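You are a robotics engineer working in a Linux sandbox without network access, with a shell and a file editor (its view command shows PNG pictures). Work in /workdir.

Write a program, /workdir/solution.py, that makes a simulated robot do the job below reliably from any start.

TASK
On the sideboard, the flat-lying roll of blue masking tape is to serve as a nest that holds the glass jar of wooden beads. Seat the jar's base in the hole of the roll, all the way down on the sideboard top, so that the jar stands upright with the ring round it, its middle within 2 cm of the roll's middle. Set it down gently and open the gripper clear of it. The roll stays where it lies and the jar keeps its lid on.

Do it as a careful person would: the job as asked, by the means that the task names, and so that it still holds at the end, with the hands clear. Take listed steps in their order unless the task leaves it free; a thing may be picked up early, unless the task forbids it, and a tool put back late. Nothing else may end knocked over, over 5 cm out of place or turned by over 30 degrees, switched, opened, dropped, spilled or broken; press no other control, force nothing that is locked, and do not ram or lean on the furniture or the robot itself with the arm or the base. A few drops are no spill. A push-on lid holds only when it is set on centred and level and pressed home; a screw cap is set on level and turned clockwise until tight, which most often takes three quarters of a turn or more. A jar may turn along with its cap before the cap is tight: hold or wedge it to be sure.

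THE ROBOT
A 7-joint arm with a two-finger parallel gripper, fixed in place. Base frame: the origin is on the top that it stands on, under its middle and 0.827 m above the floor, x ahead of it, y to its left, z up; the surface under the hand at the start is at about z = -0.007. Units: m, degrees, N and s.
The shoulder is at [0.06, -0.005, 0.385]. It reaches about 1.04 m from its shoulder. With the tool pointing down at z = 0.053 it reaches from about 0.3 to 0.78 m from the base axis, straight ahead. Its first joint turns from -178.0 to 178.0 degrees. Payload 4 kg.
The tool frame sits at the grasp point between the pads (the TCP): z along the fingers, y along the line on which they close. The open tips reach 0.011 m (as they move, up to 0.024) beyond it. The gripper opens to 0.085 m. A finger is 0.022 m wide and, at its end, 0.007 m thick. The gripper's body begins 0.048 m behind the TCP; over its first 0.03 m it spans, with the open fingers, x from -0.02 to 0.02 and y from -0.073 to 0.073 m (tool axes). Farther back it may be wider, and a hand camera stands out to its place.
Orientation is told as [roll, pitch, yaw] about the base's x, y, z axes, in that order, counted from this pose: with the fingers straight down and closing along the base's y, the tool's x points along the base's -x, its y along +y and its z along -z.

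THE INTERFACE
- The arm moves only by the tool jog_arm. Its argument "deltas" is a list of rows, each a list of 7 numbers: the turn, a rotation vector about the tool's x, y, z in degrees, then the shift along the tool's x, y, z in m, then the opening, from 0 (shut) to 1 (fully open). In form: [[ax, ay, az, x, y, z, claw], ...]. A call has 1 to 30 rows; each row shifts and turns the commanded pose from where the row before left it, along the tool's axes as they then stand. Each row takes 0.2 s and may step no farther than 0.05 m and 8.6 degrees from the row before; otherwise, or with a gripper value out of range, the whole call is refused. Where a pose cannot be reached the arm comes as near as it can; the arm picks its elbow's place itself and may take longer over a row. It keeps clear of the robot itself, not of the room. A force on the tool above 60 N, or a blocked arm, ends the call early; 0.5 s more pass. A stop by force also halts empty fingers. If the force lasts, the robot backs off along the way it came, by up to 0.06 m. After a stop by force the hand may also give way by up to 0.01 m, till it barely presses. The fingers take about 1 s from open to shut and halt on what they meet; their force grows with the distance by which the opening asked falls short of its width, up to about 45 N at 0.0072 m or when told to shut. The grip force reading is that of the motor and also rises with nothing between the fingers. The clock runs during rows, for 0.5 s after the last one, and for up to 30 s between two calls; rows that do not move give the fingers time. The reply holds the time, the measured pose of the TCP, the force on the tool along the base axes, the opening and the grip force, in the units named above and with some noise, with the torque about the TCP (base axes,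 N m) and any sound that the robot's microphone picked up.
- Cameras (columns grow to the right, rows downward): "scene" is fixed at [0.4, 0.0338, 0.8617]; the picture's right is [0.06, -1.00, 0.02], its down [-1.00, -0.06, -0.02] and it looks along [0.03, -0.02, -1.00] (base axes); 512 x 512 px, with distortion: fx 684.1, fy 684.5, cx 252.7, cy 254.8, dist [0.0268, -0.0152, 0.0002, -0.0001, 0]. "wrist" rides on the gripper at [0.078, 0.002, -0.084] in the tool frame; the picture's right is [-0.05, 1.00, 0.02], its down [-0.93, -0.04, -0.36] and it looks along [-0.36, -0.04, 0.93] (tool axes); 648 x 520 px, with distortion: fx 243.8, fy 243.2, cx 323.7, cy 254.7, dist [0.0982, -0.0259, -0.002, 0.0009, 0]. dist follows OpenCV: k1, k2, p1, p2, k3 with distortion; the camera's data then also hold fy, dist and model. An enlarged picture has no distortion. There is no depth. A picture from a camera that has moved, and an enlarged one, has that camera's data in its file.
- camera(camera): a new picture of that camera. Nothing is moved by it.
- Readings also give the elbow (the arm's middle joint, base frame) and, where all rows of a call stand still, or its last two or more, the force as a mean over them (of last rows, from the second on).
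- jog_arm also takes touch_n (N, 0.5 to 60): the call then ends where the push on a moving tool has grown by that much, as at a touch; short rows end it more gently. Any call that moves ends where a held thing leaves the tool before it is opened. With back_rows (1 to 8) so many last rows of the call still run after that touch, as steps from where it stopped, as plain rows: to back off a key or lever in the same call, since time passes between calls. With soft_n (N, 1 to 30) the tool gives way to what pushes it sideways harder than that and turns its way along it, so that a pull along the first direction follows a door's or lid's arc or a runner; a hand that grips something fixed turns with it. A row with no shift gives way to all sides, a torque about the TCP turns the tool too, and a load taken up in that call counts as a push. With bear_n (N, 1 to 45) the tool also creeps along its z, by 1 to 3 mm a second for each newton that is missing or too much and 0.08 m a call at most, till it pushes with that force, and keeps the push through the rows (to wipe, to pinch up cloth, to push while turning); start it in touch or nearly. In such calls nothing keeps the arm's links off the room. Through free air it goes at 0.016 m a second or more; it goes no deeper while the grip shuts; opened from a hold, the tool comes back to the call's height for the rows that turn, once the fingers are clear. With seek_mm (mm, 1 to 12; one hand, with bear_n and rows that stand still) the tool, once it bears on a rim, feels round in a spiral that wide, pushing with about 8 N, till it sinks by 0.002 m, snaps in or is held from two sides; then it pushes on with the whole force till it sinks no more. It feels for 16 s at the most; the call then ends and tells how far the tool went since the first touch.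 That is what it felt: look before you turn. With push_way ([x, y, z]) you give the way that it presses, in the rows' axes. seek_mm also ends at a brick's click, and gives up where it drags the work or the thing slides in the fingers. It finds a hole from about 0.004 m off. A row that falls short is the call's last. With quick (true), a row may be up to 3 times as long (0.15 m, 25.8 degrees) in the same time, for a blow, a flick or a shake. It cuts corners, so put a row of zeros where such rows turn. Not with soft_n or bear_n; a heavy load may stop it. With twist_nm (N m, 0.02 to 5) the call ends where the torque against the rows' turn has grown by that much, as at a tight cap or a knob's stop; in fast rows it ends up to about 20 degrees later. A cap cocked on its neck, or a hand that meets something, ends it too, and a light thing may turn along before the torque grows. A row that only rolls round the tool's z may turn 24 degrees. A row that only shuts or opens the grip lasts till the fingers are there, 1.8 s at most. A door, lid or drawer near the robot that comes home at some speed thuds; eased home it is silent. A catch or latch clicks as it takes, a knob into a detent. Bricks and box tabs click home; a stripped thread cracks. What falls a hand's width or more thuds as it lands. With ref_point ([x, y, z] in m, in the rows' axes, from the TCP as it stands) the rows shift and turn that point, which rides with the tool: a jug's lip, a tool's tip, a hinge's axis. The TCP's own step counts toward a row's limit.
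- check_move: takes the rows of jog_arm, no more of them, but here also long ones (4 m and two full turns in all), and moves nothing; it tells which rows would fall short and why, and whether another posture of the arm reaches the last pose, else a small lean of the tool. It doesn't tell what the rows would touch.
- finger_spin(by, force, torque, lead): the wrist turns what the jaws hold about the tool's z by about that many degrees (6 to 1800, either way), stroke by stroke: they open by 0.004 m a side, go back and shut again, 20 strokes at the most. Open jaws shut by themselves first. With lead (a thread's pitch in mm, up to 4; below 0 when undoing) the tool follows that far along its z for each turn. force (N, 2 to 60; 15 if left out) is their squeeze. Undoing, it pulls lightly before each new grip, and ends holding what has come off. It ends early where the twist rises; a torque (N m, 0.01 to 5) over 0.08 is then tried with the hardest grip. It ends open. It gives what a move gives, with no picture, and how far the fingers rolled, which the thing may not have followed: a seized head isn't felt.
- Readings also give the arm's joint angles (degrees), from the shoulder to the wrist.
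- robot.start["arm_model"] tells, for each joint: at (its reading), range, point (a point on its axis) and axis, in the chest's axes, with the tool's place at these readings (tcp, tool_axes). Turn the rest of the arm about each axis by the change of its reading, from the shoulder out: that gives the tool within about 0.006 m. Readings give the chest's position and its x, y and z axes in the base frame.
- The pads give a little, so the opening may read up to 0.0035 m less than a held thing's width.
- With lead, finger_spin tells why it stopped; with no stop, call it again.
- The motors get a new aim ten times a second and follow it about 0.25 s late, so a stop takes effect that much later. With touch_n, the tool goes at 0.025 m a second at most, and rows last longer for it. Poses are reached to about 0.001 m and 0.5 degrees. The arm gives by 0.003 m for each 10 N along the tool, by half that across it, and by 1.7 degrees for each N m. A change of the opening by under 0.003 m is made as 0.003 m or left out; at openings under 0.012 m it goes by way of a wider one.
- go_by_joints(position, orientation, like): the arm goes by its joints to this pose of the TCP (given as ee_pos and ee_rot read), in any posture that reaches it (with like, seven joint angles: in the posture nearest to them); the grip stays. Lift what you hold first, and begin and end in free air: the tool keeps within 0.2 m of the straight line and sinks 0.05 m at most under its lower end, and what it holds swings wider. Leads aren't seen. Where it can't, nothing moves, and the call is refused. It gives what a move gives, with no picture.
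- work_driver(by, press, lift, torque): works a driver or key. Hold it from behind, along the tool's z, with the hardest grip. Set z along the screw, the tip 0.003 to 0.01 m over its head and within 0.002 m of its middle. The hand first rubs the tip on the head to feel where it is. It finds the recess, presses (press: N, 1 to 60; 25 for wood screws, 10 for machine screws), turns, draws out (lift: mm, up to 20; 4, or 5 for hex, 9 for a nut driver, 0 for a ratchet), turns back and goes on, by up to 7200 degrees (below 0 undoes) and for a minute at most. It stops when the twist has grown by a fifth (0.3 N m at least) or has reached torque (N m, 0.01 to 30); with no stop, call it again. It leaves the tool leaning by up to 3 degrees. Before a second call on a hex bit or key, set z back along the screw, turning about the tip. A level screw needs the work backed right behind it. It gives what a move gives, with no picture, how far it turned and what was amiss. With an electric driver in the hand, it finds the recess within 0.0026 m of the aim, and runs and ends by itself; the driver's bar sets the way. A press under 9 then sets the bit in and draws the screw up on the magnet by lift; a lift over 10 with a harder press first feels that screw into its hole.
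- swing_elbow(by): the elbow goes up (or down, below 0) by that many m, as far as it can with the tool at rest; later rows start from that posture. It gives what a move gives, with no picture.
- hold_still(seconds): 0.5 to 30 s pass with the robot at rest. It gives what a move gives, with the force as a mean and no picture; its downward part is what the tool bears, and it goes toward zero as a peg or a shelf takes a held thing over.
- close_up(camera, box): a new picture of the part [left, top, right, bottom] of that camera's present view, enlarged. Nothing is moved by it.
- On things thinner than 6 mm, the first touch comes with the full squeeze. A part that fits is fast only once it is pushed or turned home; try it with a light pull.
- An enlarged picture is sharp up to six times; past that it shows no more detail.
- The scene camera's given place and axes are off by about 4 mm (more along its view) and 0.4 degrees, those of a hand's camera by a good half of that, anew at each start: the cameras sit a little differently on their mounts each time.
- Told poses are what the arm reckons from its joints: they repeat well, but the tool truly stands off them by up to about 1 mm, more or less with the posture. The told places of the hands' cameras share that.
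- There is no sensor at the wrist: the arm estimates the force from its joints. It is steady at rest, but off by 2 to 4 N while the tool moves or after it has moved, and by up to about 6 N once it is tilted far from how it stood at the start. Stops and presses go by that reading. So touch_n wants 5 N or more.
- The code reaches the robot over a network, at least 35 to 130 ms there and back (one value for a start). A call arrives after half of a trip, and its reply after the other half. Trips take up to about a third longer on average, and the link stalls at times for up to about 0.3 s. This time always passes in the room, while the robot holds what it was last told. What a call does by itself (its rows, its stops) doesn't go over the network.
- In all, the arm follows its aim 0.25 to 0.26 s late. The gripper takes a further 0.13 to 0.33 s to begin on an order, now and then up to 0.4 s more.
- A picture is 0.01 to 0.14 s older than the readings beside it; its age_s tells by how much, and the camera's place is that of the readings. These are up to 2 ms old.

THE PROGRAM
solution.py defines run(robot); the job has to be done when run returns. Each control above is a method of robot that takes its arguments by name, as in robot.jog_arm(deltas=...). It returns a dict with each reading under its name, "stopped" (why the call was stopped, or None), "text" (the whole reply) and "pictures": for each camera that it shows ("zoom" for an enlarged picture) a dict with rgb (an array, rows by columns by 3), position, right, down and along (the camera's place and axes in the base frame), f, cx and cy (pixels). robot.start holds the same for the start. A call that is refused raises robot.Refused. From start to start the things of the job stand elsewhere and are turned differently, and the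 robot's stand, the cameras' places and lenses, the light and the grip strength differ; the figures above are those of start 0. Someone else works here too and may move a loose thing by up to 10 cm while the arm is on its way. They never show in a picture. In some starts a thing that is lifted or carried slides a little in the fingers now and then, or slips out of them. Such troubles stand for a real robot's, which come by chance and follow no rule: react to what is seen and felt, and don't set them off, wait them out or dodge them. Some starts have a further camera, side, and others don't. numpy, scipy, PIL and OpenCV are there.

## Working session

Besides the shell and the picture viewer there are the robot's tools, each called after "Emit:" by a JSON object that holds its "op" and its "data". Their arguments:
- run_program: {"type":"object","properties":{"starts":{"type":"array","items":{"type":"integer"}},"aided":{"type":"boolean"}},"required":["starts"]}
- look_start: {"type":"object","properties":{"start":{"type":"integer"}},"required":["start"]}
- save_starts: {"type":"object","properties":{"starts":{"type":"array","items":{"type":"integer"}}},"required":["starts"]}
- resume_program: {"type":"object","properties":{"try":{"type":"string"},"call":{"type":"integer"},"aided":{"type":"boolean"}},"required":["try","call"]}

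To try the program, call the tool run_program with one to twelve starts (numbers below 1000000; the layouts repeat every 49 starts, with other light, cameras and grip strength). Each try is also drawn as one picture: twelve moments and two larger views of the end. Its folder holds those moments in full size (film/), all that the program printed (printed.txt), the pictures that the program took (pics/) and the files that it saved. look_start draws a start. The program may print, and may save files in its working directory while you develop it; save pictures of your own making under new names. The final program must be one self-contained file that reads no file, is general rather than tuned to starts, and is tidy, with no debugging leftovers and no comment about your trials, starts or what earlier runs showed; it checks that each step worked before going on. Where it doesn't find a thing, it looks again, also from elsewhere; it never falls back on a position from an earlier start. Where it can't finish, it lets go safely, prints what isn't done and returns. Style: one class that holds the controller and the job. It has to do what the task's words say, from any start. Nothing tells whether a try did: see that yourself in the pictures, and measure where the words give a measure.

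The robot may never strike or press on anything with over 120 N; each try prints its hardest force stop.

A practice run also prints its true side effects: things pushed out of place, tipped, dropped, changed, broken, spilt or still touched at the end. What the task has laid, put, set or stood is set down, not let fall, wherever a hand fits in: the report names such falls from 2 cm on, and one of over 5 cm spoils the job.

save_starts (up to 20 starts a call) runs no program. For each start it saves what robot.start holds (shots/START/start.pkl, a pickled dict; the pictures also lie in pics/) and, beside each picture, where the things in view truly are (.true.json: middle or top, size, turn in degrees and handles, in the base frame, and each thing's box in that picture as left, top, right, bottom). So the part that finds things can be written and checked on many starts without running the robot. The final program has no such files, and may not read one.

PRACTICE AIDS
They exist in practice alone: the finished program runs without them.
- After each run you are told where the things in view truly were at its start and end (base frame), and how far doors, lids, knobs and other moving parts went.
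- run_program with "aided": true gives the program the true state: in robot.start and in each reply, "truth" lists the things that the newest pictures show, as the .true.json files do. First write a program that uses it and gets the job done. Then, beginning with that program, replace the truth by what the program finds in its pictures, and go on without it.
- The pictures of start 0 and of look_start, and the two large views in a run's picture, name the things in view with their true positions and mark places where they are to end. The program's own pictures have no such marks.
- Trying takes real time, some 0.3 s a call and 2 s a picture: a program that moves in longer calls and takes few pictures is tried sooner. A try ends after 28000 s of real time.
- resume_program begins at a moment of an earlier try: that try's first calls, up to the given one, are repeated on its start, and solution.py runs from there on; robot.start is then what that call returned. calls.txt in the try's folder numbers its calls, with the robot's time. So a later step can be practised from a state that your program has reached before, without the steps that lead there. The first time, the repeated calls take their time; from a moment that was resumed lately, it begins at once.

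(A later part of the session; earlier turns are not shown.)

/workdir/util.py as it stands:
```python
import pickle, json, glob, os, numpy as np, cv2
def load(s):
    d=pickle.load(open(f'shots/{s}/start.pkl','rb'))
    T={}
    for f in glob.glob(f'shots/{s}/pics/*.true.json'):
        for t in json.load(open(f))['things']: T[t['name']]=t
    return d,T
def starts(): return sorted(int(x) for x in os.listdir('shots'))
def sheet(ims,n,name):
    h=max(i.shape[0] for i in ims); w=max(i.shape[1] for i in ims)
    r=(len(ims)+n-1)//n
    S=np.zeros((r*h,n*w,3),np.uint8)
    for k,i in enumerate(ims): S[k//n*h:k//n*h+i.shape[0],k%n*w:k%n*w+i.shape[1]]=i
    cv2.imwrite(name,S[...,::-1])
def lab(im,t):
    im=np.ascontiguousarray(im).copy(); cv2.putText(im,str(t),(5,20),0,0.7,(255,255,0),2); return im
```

View /workdir/pics/wrist0.png

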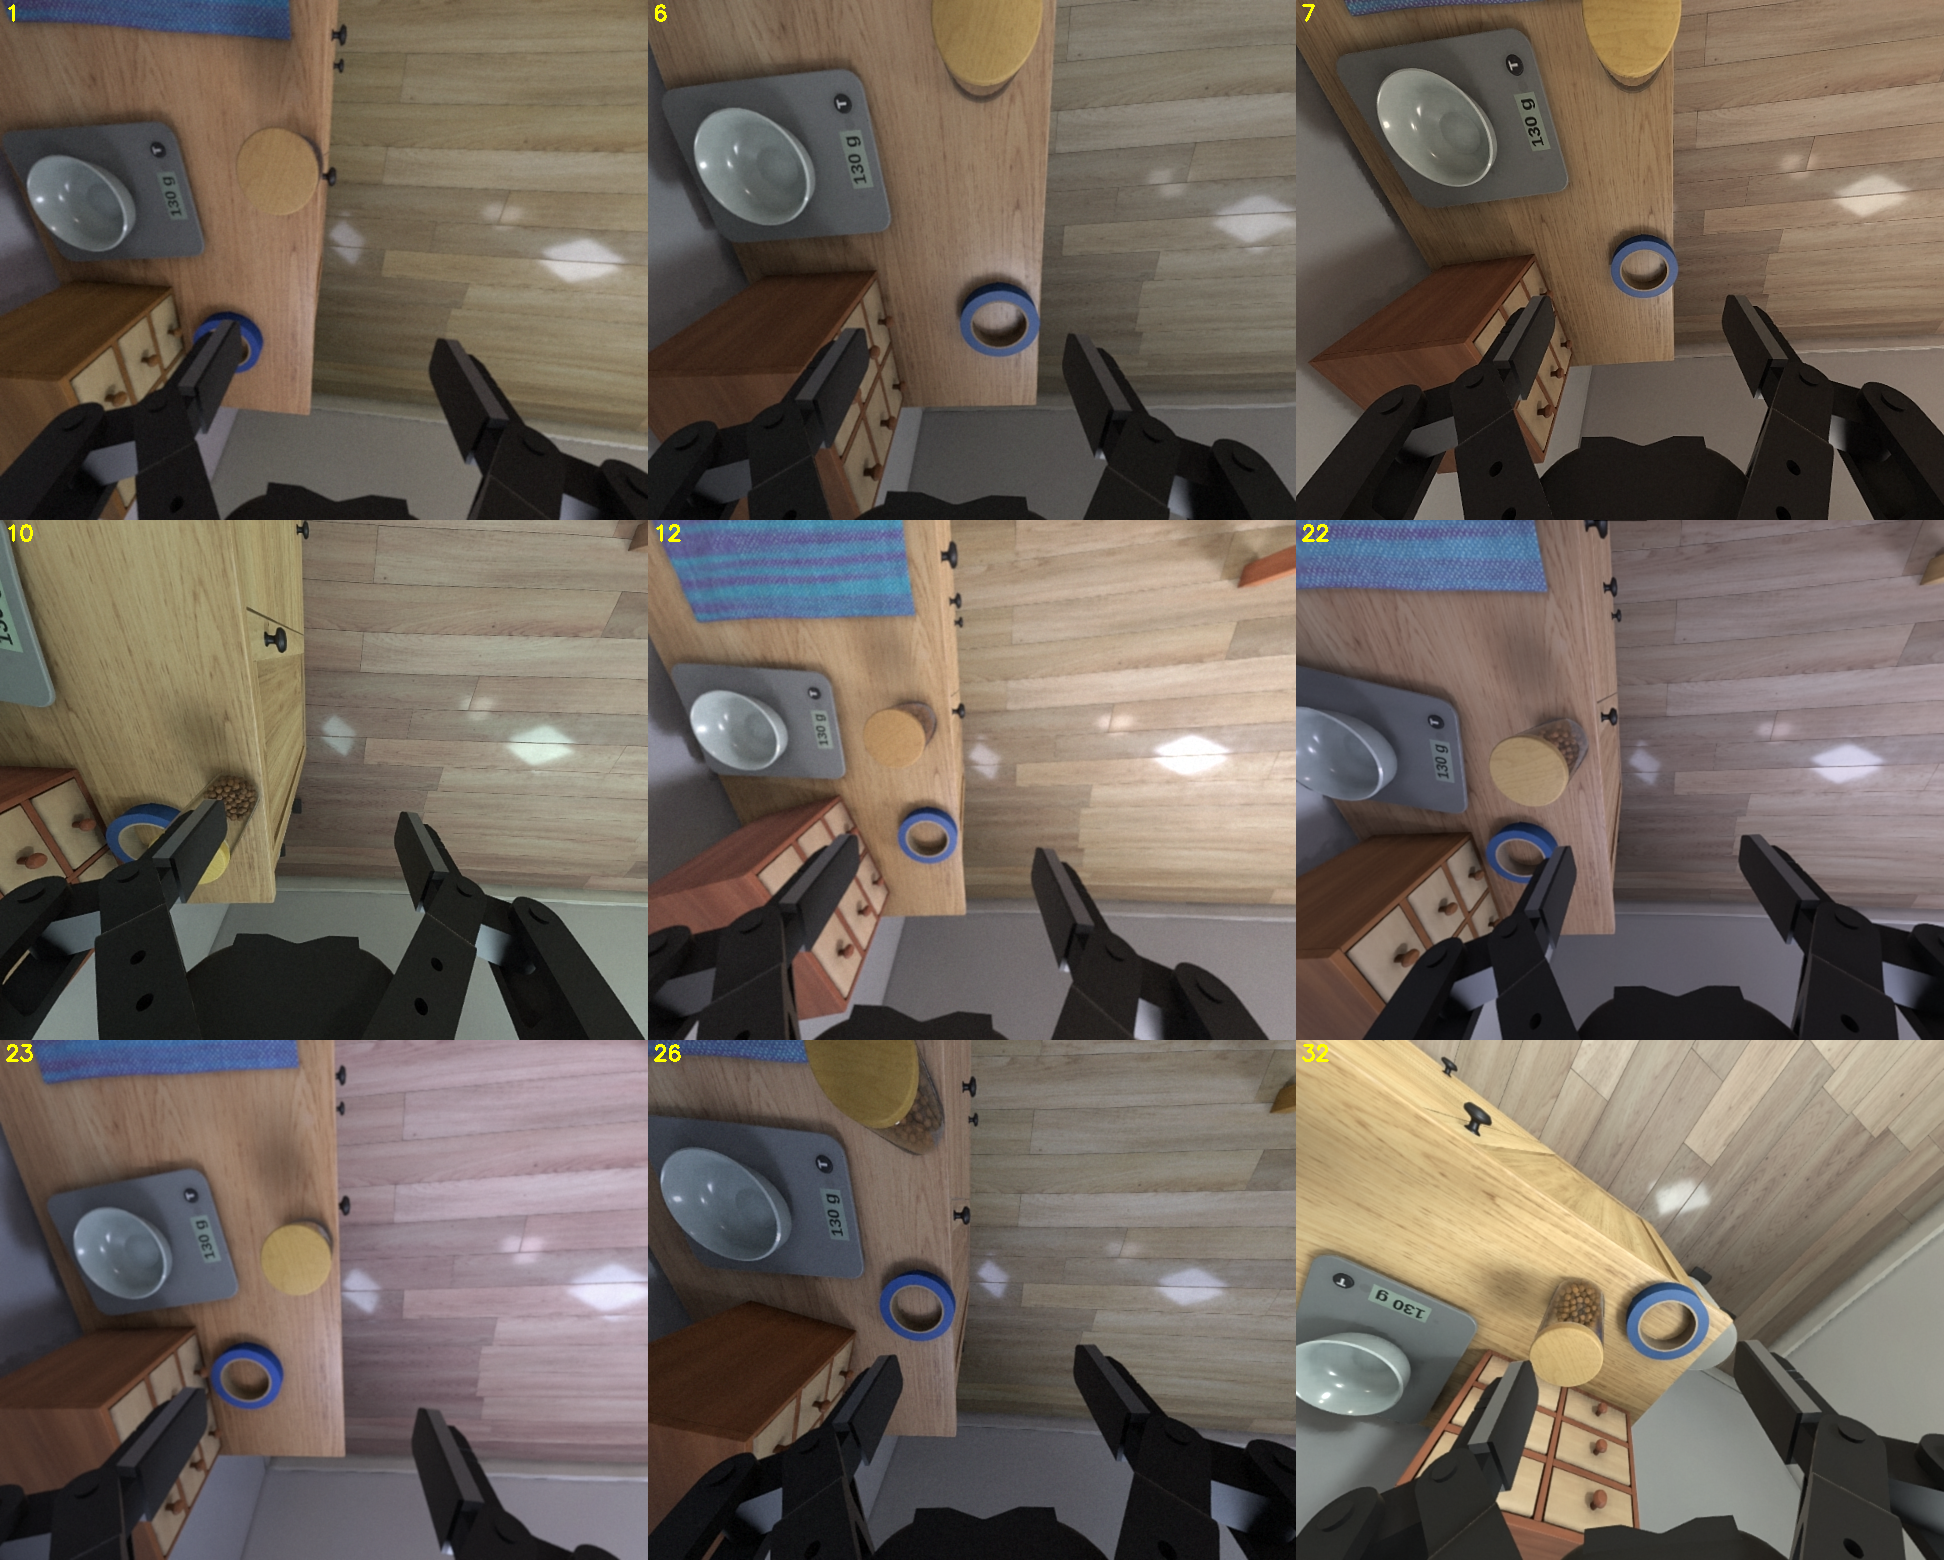

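View /workdir/pics/side0.png

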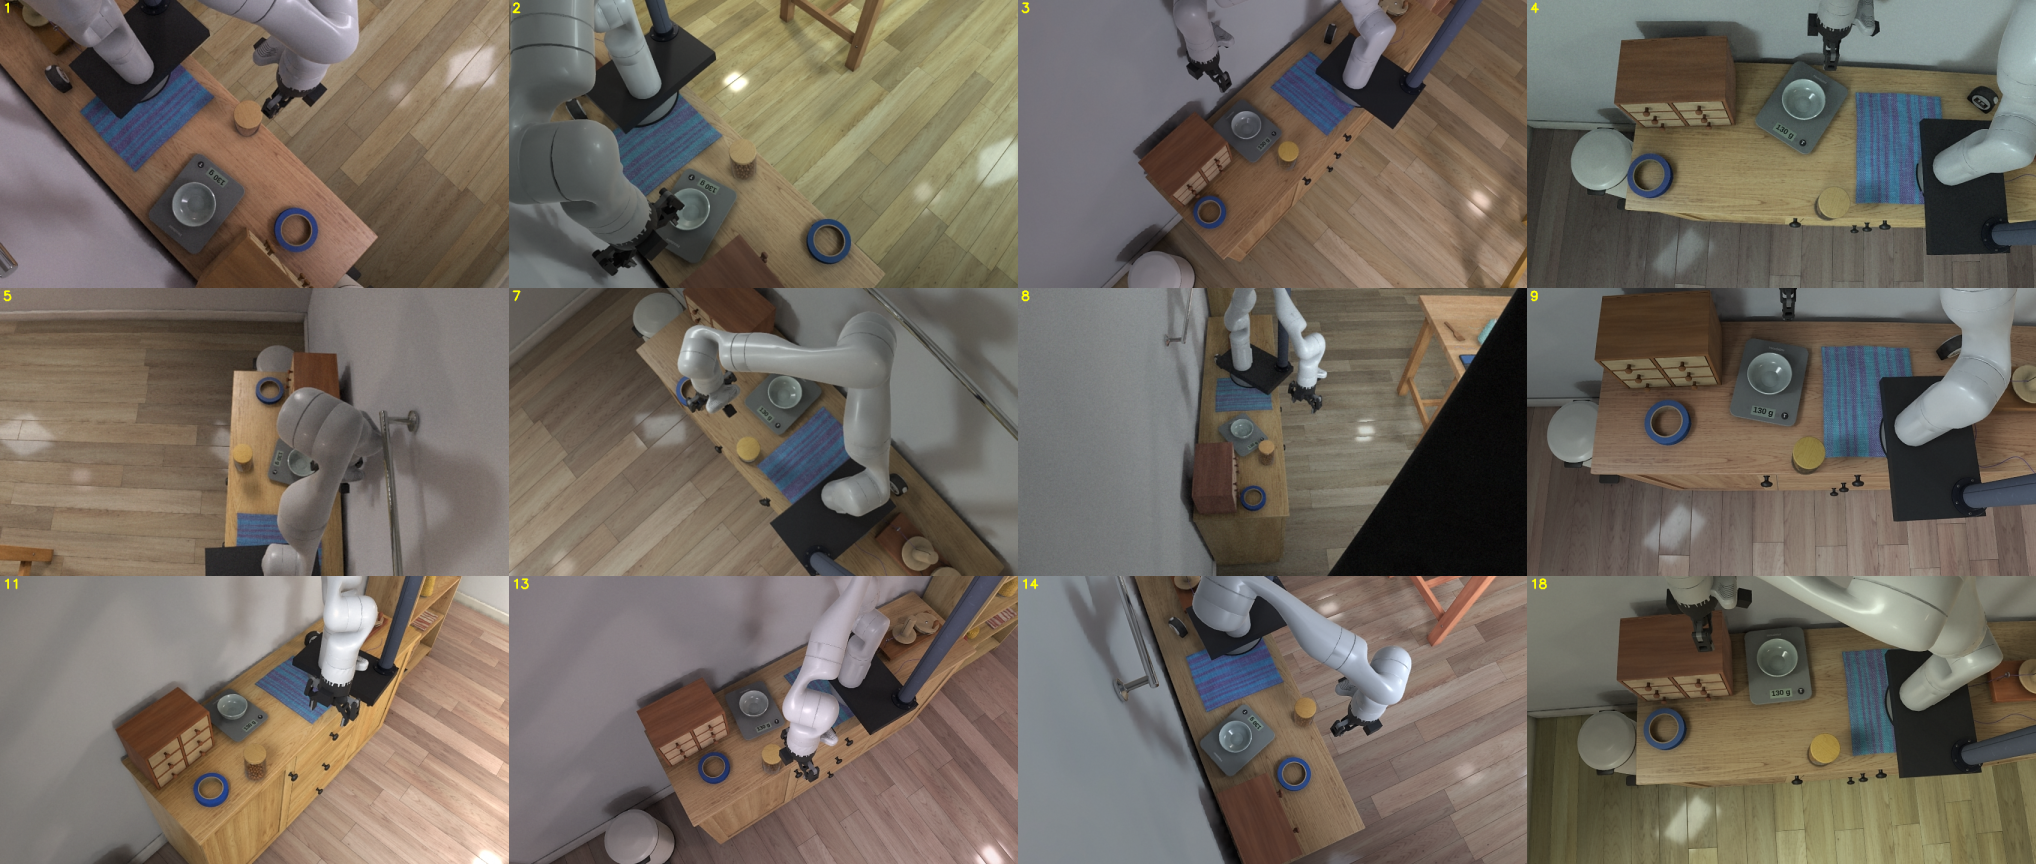

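```bash
cd /workdir; cat > solution.py <<'E'
import pickle
import numpy as np
from scipy.spatial.transform import Rotation as Rot
DOWN=np.diag([-1.,1,-1])
def rot_of(rpy): return Rot.from_euler('xyz',rpy,degrees=True).as_matrix()@DOWN
def proj(p,P):
    d=np.asarray(P)-p['position']; z=d@p['along']; x=d@p['right']/z; y=d@p['down']/z
    k=p.get('dist',[0]*5); r=x*x+y*y; g=1+k[0]*r+k[1]*r*r
    return np.stack([p['f']*x*g+p['cx'],p.get('fy',p['f'])*y*g+p['cy']],-1)
class Job:
    def __init__(s,robot):
        s.r=robot; s.last=robot.start; s.claw=1.; s.log=[]; s.T={}; s.see(robot.start,'start')
    def see(s,rep,tag):
        tr=rep.get('truth') or []
        if isinstance(tr,dict): tr=tr['things']
        for t in tr: s.T[t['name']]=t
        if 'ee_pos' in rep: s.last=rep
        s.log.append((tag,rep)); print('==',tag,list(rep.get('pictures',{})),rep['text'].replace('\n',' | ')[:520])
        return rep
    def move(s,pos,yaw,step=0.04,**kw):
        p0=np.array(s.last['ee_pos']); R0=rot_of(s.last['ee_rot']); y0=s.yaw
        n=int(max(1,np.ceil(np.linalg.norm(pos-p0)/step),np.ceil(abs(yaw-y0)/8)))
        rows=[];p,R=p0,R0
        for i in range(1,n+1):
            q=p0+(pos-p0)*i/n; Q=rot_of([0,0,y0+(yaw-y0)*i/n])
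            rows.append([*Rot.from_matrix(R.T@Q).as_rotvec(degrees=True),*(R.T@(q-p)),s.claw]); p,R=q,Q
        for i in range(0,n,30): s.see(s.r.jog_arm(deltas=[[float(v) for v in r] for r in rows[i:i+30]],**kw),f'move {np.round(pos,4)} {yaw:.1f}')
        s.yaw=yaw
    def zoom(s,cam,P,rad,tag):
        p=s.see(s.r.camera(camera=cam),tag)['pictures'][cam]
        c=proj(p,P); h=rad*p['f']/((P-p['position'])@p['along'])
        H,W=p['rgb'].shape[:2]
        b=[int(max(0,c[0]-h)),int(max(0,c[1]-h)),int(min(W,c[0]+h)),int(min(H,c[1]+h))]
        z=s.see(s.r.close_up(camera=cam,box=b),tag+' zoom')['pictures']['zoom']
        print(b,{k:(v if k!='rgb' else v.shape) for k,v in z.items()})
    def run(s):
        s.yaw=0.
        J=np.array(s.T['bead jar']['centre']); M=np.array(s.T['masking tape']['centre'])
        s.zoom('scene',J,.08,'jar'); s.zoom('scene',M,.07,'tape')
        az=lambda P: np.degrees(np.arctan2(P[1],P[0]-.06))
        j7=s.last['joint angles'][6]
        base=0 if j7>0 else 360
        s.move(np.array([*s.last['ee_pos'][:2],.3]),0)
        s.move(np.array([M[0],M[1],.28]),base+az(M)-90)
        s.zoom('wrist',M,.08,'tape hi')
        M=np.array(s.T['masking tape']['centre'])
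        s.move(np.array([M[0],M[1],.13]),s.yaw)
        s.zoom('wrist',M,.08,'tape lo')
        s.move(np.array([M[0],M[1],.28]),s.yaw)
        s.move(np.array([J[0],J[1],.28]),base+az(J)-90)
        s.zoom('wrist',J+[0,0,.06],.06,'jar hi')
        J=np.array(s.T['bead jar']['centre']); top=s.T['lid']['foot_top_z'][1]
        s.move(np.array([J[0],J[1],top+.04]),s.yaw)
        s.zoom('wrist',J+[0,0,.06],.06,'jar lo')
        J=np.array(s.T['bead jar']['centre'])
        g=top-.038
        s.move(np.array([J[0],J[1],g]),s.yaw,step=.01,touch_n=8)
        s.see(s.r.camera(camera='wrist'),'pre')
        s.claw=0.; s.see(s.r.jog_arm(deltas=[[0]*7,[0]*7,[0]*7]),'shut')
        s.see(s.r.camera(camera='wrist'),'held')
        s.zoom('scene',J+[0,0,.05],.1,'held')
        s.move(np.array([J[0],J[1],g+.038]),s.yaw,step=.01)
        s.see(s.r.hold_still(seconds=.5),'weigh')
        s.move(np.array([M[0],M[1],g+.038]),base+az(M)-90,step=.02)
        s.zoom('wrist',M,.08,'over')
        M=np.array(s.T['masking tape']['centre'])
        s.move(np.array([M[0],M[1],g+.038]),s.yaw,step=.02)
        s.move(np.array([M[0],M[1],g-.005]),s.yaw,step=.003,touch_n=6)
        s.zoom('wrist',M,.08,'in')
        s.claw=1.; s.see(s.r.jog_arm(deltas=[[0]*6+[1]]),'open')
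        s.move(np.array([M[0],M[1],.25]),s.yaw,step=.02)
        s.zoom('wrist',M,.1,'end')
def run(robot):
    j=Job(robot)
    try: j.run()
    finally: pickle.dump(j.log,open('log.pkl','wb'))
E
```

```text
(no output)
```

Emit:
{"op": "run_program", "data": {"starts": [7], "aided": true}}

```text
start 7: the program ran to its end; ended at 31 s after 37 calls; force stops 0; side effects: none; picture: runs/003_start7/film.png
truly, at the start (base frame, m): bead jar middle [0.343, 0.126, 0.056], turned 97.0 degrees; sideboard top top [0.188, -0.058, -0.005], turned -176.0 degrees; lid middle [0.343, 0.126, 0.119], turned 97.0 degrees; masking tape middle [0.639, 0.144, 0.009], turned -86.0 degrees; kitchen scale tare button middle [0.356, -0.012, 0.016], slid to -0.0 (shut 0.0, open 0.002); small bowl middle [0.426, -0.096, 0.039], turned -82.0 degrees; notions chest top right drawer middle [0.694, -0.12, 0.15], slid to 0.0 (shut 0.0, open 0.116); kitchen scale middle [0.426, -0.094, 0.005], turned -172.0 degrees; notions chest middle right drawer middle [0.694, -0.12, 0.087], slid to 0.0 (shut 0.0, open 0.116); notions chest middle [0.758, -0.117, 0.095], turned -82.0 degrees; notions chest bottom right drawer middle [0.694, -0.12, 0.023], slid to 0.0 (shut 0.0, open 0.116); notions chest top left drawer middle [0.821, -0.102, 0.15], slid to 0.0 (shut 0.0, open 0.116)
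truly, at the end (base frame, m): bead jar middle [0.637, 0.144, 0.056], turned 87.0 degrees; sideboard top top [0.188, -0.058, -0.005], turned -176.0 degrees; lid middle [0.637, 0.144, 0.119], turned 87.0 degrees; masking tape middle [0.639, 0.144, 0.009], turned -86.0 degrees; notions chest top right drawer middle [0.694, -0.12, 0.15], slid to 0.0 (shut 0.0, open 0.116); notions chest middle right drawer middle [0.694, -0.12, 0.087], slid to 0.0 (shut 0.0, open 0.116); notions chest top left drawer middle [0.821, -0.102, 0.15], slid to 0.0 (shut 0.0, open 0.116); notions chest middle [0.758, -0.117, 0.095], turned -82.0 degrees; notions chest middle left drawer middle [0.821, -0.102, 0.087], slid to 0.0 (shut 0.0, open 0.116); notions chest bottom right drawer middle [0.694, -0.12, 0.023], slid to 0.0 (shut 0.0, open 0.116); notions chest bottom left drawer middle [0.821, -0.102, 0.023], slid to 0.0 (shut 0.0, open 0.116); small bowl middle [0.426, -0.096, 0.039], turned -82.0 degrees; kitchen scale tare button middle [0.356, -0.012, 0.016], slid to -0.0 (shut 0.0, open 0.002); kitchen scale middle [0.426, -0.094, 0.005], turned -172.0 degrees
truly, parts that move: kitchen scale tare button slides from 0 (shut) to 2 (open) mm: -0 at the start, -0 to -0 on the way, -0 at the end; notions chest top right drawer slides from 0 (shut) to 116 (open) mm: 0 at the start, 0 to 0 on the way, 0 at the end; notions chest middle right drawer slides from 0 (shut) to 116 (open) mm: 0 at the start, 0 to 0 on the way, 0 at the end; notions chest bottom right drawer slides from 0 (shut) to 116 (open) mm: 0 at the start, 0 to 0 on the way, 0 at the end; notions chest top left drawer slides from 0 (shut) to 116 (open) mm: 0 at the start, 0 to 0 on the way, 0 at the end; notions chest middle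 left drawer slides from 0 (shut) to 116 (open) mm: 0 at the start, 0 to 0 on the way, 0 at the end; notions chest bottom left drawer slides from 0 (shut) to 116 (open) mm: 0 at the start, 0 to 0 on the way, 0 at the end; top sideboard drawer slides from 0 (shut) to 325 (open) mm: 0 at the start, 0 to 0 on the way, 0 at the end
 angles: [3.0, 57.3, -22.3, 71.3, 23.0, 55.4, 74.8] | elbow: [0.412, 0.0131, 0.614] | joints allow a turn about the tool's z of: [300.0, -120.0] | chest position: [-0.0001, -0.0001, 0.3846] | chest axes: [[1.0, 0.0, 0.0], [0.0, 1.0, 0.0], [0.0, 0.0, 1.0]]
== move [0.639 0.144 0.085] -76.0 [] t: 27.1 | ee_pos: [0.6386, 0.1441, 0.0925] | ee_rot: [-0.3, 0.2, -76.2] | wrist_force: [0.1, -0.4, 0.6] | torque: [-0.07, 0.02, 0.03] | grip_width: 0.0784 | grasp_force: 35.7 | joint angles: [3.2, 60.7, -21.6, 71.4, 23.6, 52.5, 74.6] | elbow: [0.4259, 0.0151, 0.5929] | joints allow a turn about the tool's z of: [300.0, -120.0] | chest position: [-0.0001, -0.0001, 0.3846] | chest axes: [[1.0, 0.0, 0.0], [0.0, 1.0, 0.0], [0.0, 0.0, 1.0]] | stopped in row 15: the force on the tool changed by as much as was asked; the 
== in ['wrist'] taken
== in zoom ['zoom'] 2.56 times; it has an f, cx and cy of its own
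[238, 141, 444, 346] {'position': array([0.6186, 0.2215, 0.1753]), 'right': array([ 0.9725,  0.233 , -0.0029]), 'down': array([ 0.2066, -0.856 ,  0.4738]), 'along': array([ 0.1079, -0.4614, -0.8806]), 'f': 606.5, 'cx': 318.3, 'cy': 287.6, 'age_s': 0.037, 'rgb': (520, 648, 3)}
== open [] t: 28.4 | ee_pos: [0.6387, 0.1441, 0.0926] | ee_rot: [-0.3, 0.2, -76.2] | wrist_force: [0.2, -0.4, 2.1] | mean force: [0.13, -0.37, 1.71] | torque: [-0.03, 0.01, 0.06] | grip_width: 0.0853 | grasp_force: 0.0 | joint angles: [3.2, 60.7, -21.6, 71.4, 23.6, 52.5, 74.6] | elbow: [0.4259, 0.0151, 0.5929] | joints allow a turn about the tool's z of: [300.0, -120.0] | chest position: [-0.0001, -0.0001, 0.3846] | chest axes: [[1.0, 0.0, 0.0], [0.0, 1.0, 0.0], [0.0, 0.0, 1.0]]
== move [0.639 0.144 0.25 ] -76.0 [] t: 30.6 | ee_pos: [0.6383, 0.1441, 0.2504] | ee_rot: [0.3, 0.0, -75.7] | wrist_force: [-0.1, 1.3, 1.1] | torque: [-0.35, 0.02, 0.09] | grip_width: 0.0853 | grasp_force: 0.0 | joint angles: [2.3, 48.7, -25.0, 65.1, 19.9, 69.9, 77.8] | elbow: [0.3741, 0.007, 0.665] | joints allow a turn about the tool's z of: [290.0, -110.0] | chest position: [-0.0001, -0.0001, 0.3846] | chest axes: [[1.0, 0.0, 0.0], [0.0, 1.0, 0.0], [0.0, 0.0, 1.0]]
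== end ['wrist'] taken
== end zoom ['zoom'] 3.59 times; it has an f, cx and cy of its own
[265, 119, 412, 266] {'position': array([0.6169, 0.2219, 0.3329]), 'right': array([0.9703, 0.2419, 0.0072]), 'down': array([ 0.2091, -0.853 ,  0.4782]), 'along': array([ 0.1218, -0.4625, -0.8783]), 'f': 851.1, 'cx': 324.6, 'cy': 479.4, 'age_s': 0.034, 'rgb': (520, 648, 3)}
```

```bash
cd /workdir; ls runs/003_start7 runs/003_start7/pics; cut -c1-200 runs/003_start7/printed.txt | grep -v "^\[" | grep -v taken | grep -v times; python3 -c "
from util import *
L=pickle.load(open('runs/003_start7/log.pkl','rb'))
print([ (t,list(r.keys())) for t,r in L if t in('held','in zoom','shut')])
print([r['stopped'] for t,r in L if r.get('stopped')])
P={}
for t,r in L:
    for c,p in r.get('pictures',{}).items(): P[t+' '+c]=p['rgb']
sheet([lab(P[k],k) for k in ['jar zoom zoom','held zoom zoom','tape lo zoom zoom','jar lo wrist','pre wrist','held wrist','over wrist','over zoom zoom','in zoom zoom']],3,'pics/a.png')
"
```

```text
runs/003_start7:
calls.txt
film
film.png
log.pkl
pics
printed.txt
solution.py

runs/003_start7/pics:
000_scene.json
000_scene.png
000_side.json
000_side.png
000_wrist.json
000_wrist.png
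001_scene.json
001_scene.png
002_zoom.json
002_zoom.png
003_scene.json
003_scene.png
004_zoom.json
004_zoom.png
007_wrist.json
007_wrist.png
008_zoom.json
008_zoom.png
011_wrist.json
011_wrist.png
012_zoom.json
012_zoom.png
015_wrist.json
015_wrist.png
016_zoom.json
016_zoom.png
019_wrist.json
019_wrist.png
020_zoom.json
020_zoom.png
022_wrist.json
022_wrist.png
025_wrist.json
025_wrist.png
026_scene.json
026_scene.png
027_zoom.json
027_zoom.png
032_wrist.json
032_wrist.png
033_zoom.json
033_zoom.png
036_wrist.json
036_wrist.png
037_zoom.json
037_zoom.png
041_wrist.json
041_wrist.png
042_zoom.json
042_zoom.png
== start ['scene', 'wrist', 'side'] t: 0.0 | ee_pos: [0.4955, 0.1284, 0.2944] | ee_rot: [0.0, -0.1, -0.1] | wrist_force: [0.0, 0.0, 0.0] | torque: [0.0, 0.0, 0.0] | grip_width: 0.0853 | grasp_force: 0
== move [0.4955 0.1284 0.3   ] 0.0 [] t: 1.6 | ee_pos: [0.4955, 0.1281, 0.2997] | ee_rot: [0.0, -0.1, -0.1] | wrist_force: [0.0, 0.2, 0.2] | torque: [-0.03, 0.03, 0.03] | grip_width: 0.0853 | grasp_fo
== move [0.639 0.144 0.28 ] -76.0 [] t: 4.2 | ee_pos: [0.6385, 0.1447, 0.2797] | ee_rot: [-0.4, 0.2, -76.0] | wrist_force: [1.2, 0.3, 1.6] | torque: [-0.17, 0.3, 0.09] | grip_width: 0.0853 | grasp_for
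== move [0.639 0.144 0.13 ] -76.0 [] t: 5.7 | ee_pos: [0.6401, 0.144, 0.1307] | ee_rot: [0.2, -0.2, -75.8] | wrist_force: [-1.0, -0.1, 2.6] | torque: [-0.3, -0.05, -0.02] | grip_width: 0.0853 | grasp_
== move [0.639 0.144 0.28 ] -76.0 [] t: 7.2 | ee_pos: [0.6381, 0.1436, 0.2792] | ee_rot: [0.2, -0.1, -75.8] | wrist_force: [-0.3, 0.6, 1.7] | torque: [-0.36, -0.05, 0.14] | grip_width: 0.0853 | grasp_
== move [0.343 0.126 0.28 ] -66.0 [] t: 9.6 | ee_pos: [0.3431, 0.1274, 0.2807] | ee_rot: [0.0, 0.0, -66.5] | wrist_force: [0.8, 0.0, 0.7] | torque: [-0.16, 0.24, 0.16] | grip_width: 0.0853 | grasp_for
== move [0.343 0.126 0.168] -66.0 [] t: 10.9 | ee_pos: [0.3424, 0.1271, 0.1676] | ee_rot: [-0.2, 0.1, -66.0] | wrist_force: [-0.8, 0.0, 1.2] | torque: [-0.24, -0.1, 0.08] | grip_width: 0.0853 | grasp_
== move [0.343 0.126 0.09 ] -66.0 [] t: 14.8 | ee_pos: [0.3439, 0.1257, 0.0902] | ee_rot: [-0.1, 0.0, -66.0] | wrist_force: [-0.7, 1.1, 0.5] | torque: [-0.26, -0.21, -0.02] | grip_width: 0.0853 | gras
== shut [] t: 16.4 | ee_pos: [0.3436, 0.1258, 0.0914] | ee_rot: [0.2, 0.1, -66.0] | wrist_force: [0.1, 1.7, 4.0] | mean force: [0.02, 1.34, 2.92] | torque: [-0.34, -0.08, -0.02] | grip_width: 0.0792 |
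== move [0.343 0.126 0.128] -66.0 [] t: 18.0 | ee_pos: [0.343, 0.1249, 0.1278] | ee_rot: [-0.2, -0.1, -66.0] | wrist_force: [-1.0, 0.0, -2.5] | torque: [-0.11, 0.05, -0.01] | grip_width: 0.0788 | gras
== weigh [] t: 19.0 | ee_pos: [0.3429, 0.125, 0.1275] | ee_rot: [-0.3, -0.1, -66.0] | wrist_force: [-1.0, 0.1, -2.6] | mean force: [-1.02, 0.08, -2.56] | torque: [-0.12, 0.04, 0.02] | grip_width: 0.07
== move [0.639 0.144 0.128] -76.0 [] t: 22.6 | ee_pos: [0.6386, 0.145, 0.1264] | ee_rot: [0.1, 0.0, -75.7] | wrist_force: [-0.5, 0.5, -1.1] | torque: [-0.27, -0.13, 0.07] | grip_width: 0.0788 | grasp_
== move [0.639 0.144 0.128] -76.0 [] t: 23.5 | ee_pos: [0.6402, 0.144, 0.1298] | ee_rot: [0.4, -0.1, -76.2] | wrist_force: [-0.4, -0.1, -1.1] | torque: [-0.21, -0.08, 0.1] | grip_width: 0.0788 | grasp
== move [0.639 0.144 0.085] -76.0 [] t: 27.1 | ee_pos: [0.6386, 0.1441, 0.0925] | ee_rot: [-0.3, 0.2, -76.2] | wrist_force: [0.1, -0.4, 0.6] | torque: [-0.07, 0.02, 0.03] | grip_width: 0.0784 | grasp_
== open [] t: 28.4 | ee_pos: [0.6387, 0.1441, 0.0926] | ee_rot: [-0.3, 0.2, -76.2] | wrist_force: [0.2, -0.4, 2.1] | mean force: [0.13, -0.37, 1.71] | torque: [-0.03, 0.01, 0.06] | grip_width: 0.0853 
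== move [0.639 0.144 0.25 ] -76.0 [] t: 30.6 | ee_pos: [0.6383, 0.1441, 0.2504] | ee_rot: [0.3, 0.0, -75.7] | wrist_force: [-0.1, 1.3, 1.1] | torque: [-0.35, 0.02, 0.09] | grip_width: 0.0853 | grasp_f
[('shut', ['stopped', 'text', 't', 'ee_pos', 'ee_rot', 'wrist_force', 'mean force', 'torque', 'grip_width', 'grasp_force', 'joint angles', 'elbow', "joints allow a turn about the tool's z of", 'chest position', 'chest axes', 'truth', 'pictures']), ('held', ['stopped', 'text', 'taken', 'truth', 'pictures']), ('held', ['stopped', 'text', 'taken', 'truth', 'pictures']), ('in zoom', ['stopped', 'text', '2.56 times; it has an f, cx and cy of its own', 'truth', 'pictures'])]
["stopped in row 15: the force on the tool changed by as much as was asked; the commanded pose now lies on the row's line, as far along as the tool got"]
```

View /workdir/pics/a.png

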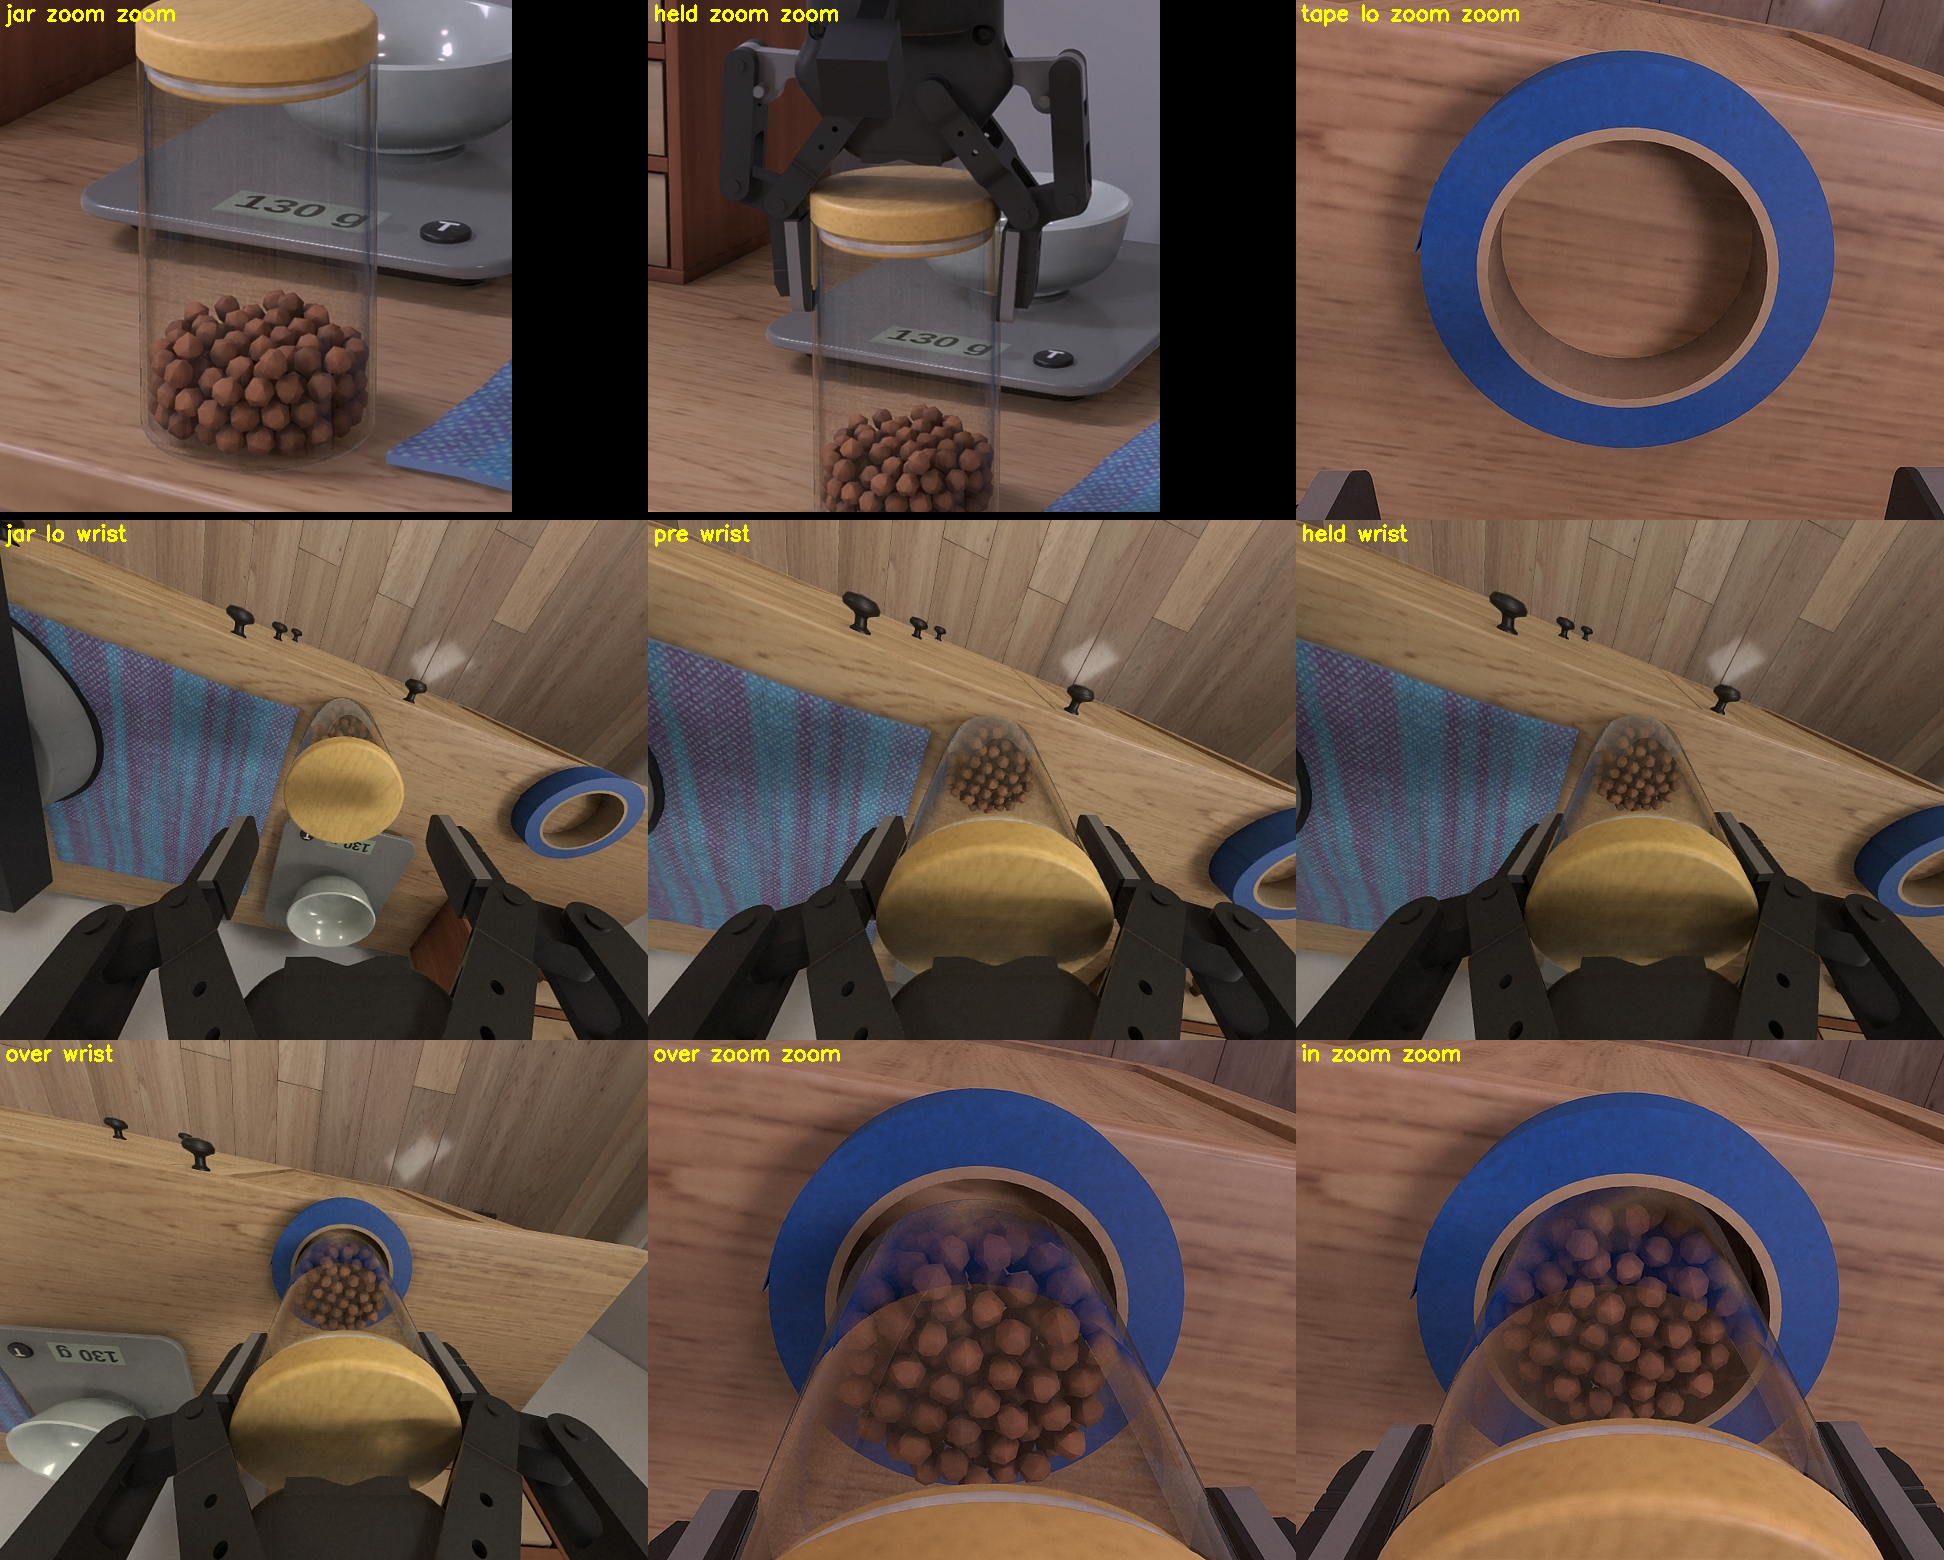

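```bash
cd /workdir; cat > solution.py <<'E'
import pickle
import numpy as np
from scipy.spatial.transform import Rotation as Rot
DOWN=np.diag([-1.,1,-1])
SH=np.array([.06,0,.385])
def rot_of(rpy): return Rot.from_euler('xyz',rpy,degrees=True).as_matrix()@DOWN
def att(head,lean=0): return rot_of([0,-lean,head+180])
az=lambda P: np.degrees(np.arctan2(P[1],P[0]-.06))
class Job:
    def __init__(s,robot):
        s.r=robot; s.last=robot.start; s.claw=1.; s.log=[]; s.T={}; s.see(robot.start,'start')
        s.pos=np.array(s.last['ee_pos']); s.R=rot_of(s.last['ee_rot']); s.lean=0
        s.head=180. if s.last['joint angles'][6]>0 else -180.
    def see(s,rep,tag):
        tr=rep.get('truth') or []
        if isinstance(tr,dict): tr=tr['things']
        for t in tr: s.T[t['name']]=t
        if 'ee_pos' in rep: s.last=rep
        s.log.append((tag,rep,{k:v for k,v in s.last.items() if k!='pictures'},dict(s.T)))
        return rep
    def move(s,pos,head,lean=0,step=0.04,**kw):
        pos=np.array(pos,float); p0=s.pos
        n=int(max(1,np.ceil(np.linalg.norm(pos-p0)/step),np.ceil(np.hypot(head-s.head,lean-s.lean)/8)))
        rows=[];p,R=p0,s.R
        for i in range(1,n+1):
            q=p0+(pos-p0)*i/n; Q=att(s.head+(head-s.head)*i/n,s.lean+(lean-s.lean)*i/n)
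            rows.append([*Rot.from_matrix(R.T@Q).as_rotvec(degrees=True),*(R.T@(q-p)),s.claw]); p,R=q,Q
        s.pos,s.R,s.head,s.lean=p,R,head,lean
        for i in range(0,n,30):
            r=s.see(s.r.jog_arm(deltas=[[float(v) for v in r] for r in rows[i:i+30]],**kw),f'move {np.round(pos,4)} {head:.1f}')
            if r['stopped']:
                s.pos=np.array(r['ee_pos']); s.R=rot_of(r['ee_rot']); break
    def pic(s,tag,cam='wrist'): s.see(s.r.camera(camera=cam),tag)
    def over(s,P,z=.3):
        d=P[:2]-SH[:2]; r=np.linalg.norm(d); return np.array([*(SH[:2]+d*np.clip(r,.28,.64)/r),z])
    def run(s):
        J=lambda:np.array(s.T['bead jar']['centre'])
        M=lambda:np.array(s.T['masking tape']['centre'] if 'masking tape' in s.T else [.68,0,0])
        if s.pos[2]<.25: s.move([*s.pos[:2],.25],s.head)
        p=s.over(M()); s.move(p,s.head-np.sign(s.head)*40)
        for t in (100,50,0): s.move(s.over(M()),az(M())+t); s.pic('survey')
        m=(M()+J())/2; s.move(s.over(m),az(m)); s.pic('survey')
        for t in (0,50,100): s.move(s.over(J()),az(J())+t); s.pic('survey')
        c=s.T['notions chest']
        def head(P):
            a=np.radians(c['yaw']); A=np.array([[np.cos(a),np.sin(a)],[-np.sin(a),np.cos(a)]])
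            q=A@(P[:2]-c['centre'][:2]); d=q-np.clip(q,-np.array(c['size'][:2])/2,np.array(c['size'][:2])/2)
            if np.linalg.norm(d)>.11: return az(P)+70
            d=A.T@d; h=np.degrees(np.arctan2(d[1],d[0])); return az(P)+min(160,(h-az(P)+90)%360-90)
        for k in range(3):
            j=J(); top=s.T['lid']['foot_top_z'][1]
            lean=12 if np.linalg.norm(j[:2]-SH[:2])<.26 else 0
            h=az(j)+30 if lean else head(j)
            s.move([*j[:2],.25],h,lean); s.move([*j[:2],top+.04],h,lean); s.pic('hover')
            if np.linalg.norm(J()-j)<.003: break
        g=top-.028
        s.move([*j[:2],g],h,lean,step=.01,touch_n=8); s.pic('pre')
        s.claw=0.; s.see(s.r.jog_arm(deltas=[[0]*7]*3),'shut'); s.pic('held')
        s.move([*j[:2],g+.04],h,lean,step=.01); s.pic('lifted')
        m=(M()+j)/2; h2=head(M())
        s.move([*m[:2],g+.04],(h+h2)/2,lean,step=.02); s.pic('mid')
        s.move([*M()[:2],g+.04],h2,lean,step=.02); s.pic('over')
        s.move([*M()[:2],g+.033],h2,lean,step=.02)
        s.move([*M()[:2],g-.005],h2,lean,step=.003,touch_n=6); s.pic('in')
        s.claw=1.; s.see(s.r.jog_arm(deltas=[[0]*6+[1]]),'open')
        s.move([*s.pos[:2],top+.05],h2,lean,step=.02); s.pic('end')
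def run(robot):
    j=Job(robot)
    try: j.run()
    finally: pickle.dump(j.log,open('log.pkl','wb'))
E
cat > trace.py <<'E'
import sys,pickle,numpy as np
for d in sys.argv[1:]:
    print(d)
    for t,r,l,T in pickle.load(open(d+'/log.pkl','rb')):
        j=T.get('bead jar'); m=T.get('masking tape')
        if t.startswith('move') and not r['stopped']: continue
        print(' ',t[:7].ljust(7),l['t'],l['ee_pos'],l['grip_width'],l['wrist_force'][2],'J',j['centre'],j['tilt'],np.round((np.array(j['centre'])-l['ee_pos'])*1e3) if t in('held','lifted','mid','over','in') else '','M',m and m['centre'][:2],(r['stopped'] or '')[:60])
E
```

```text
(no output)
```

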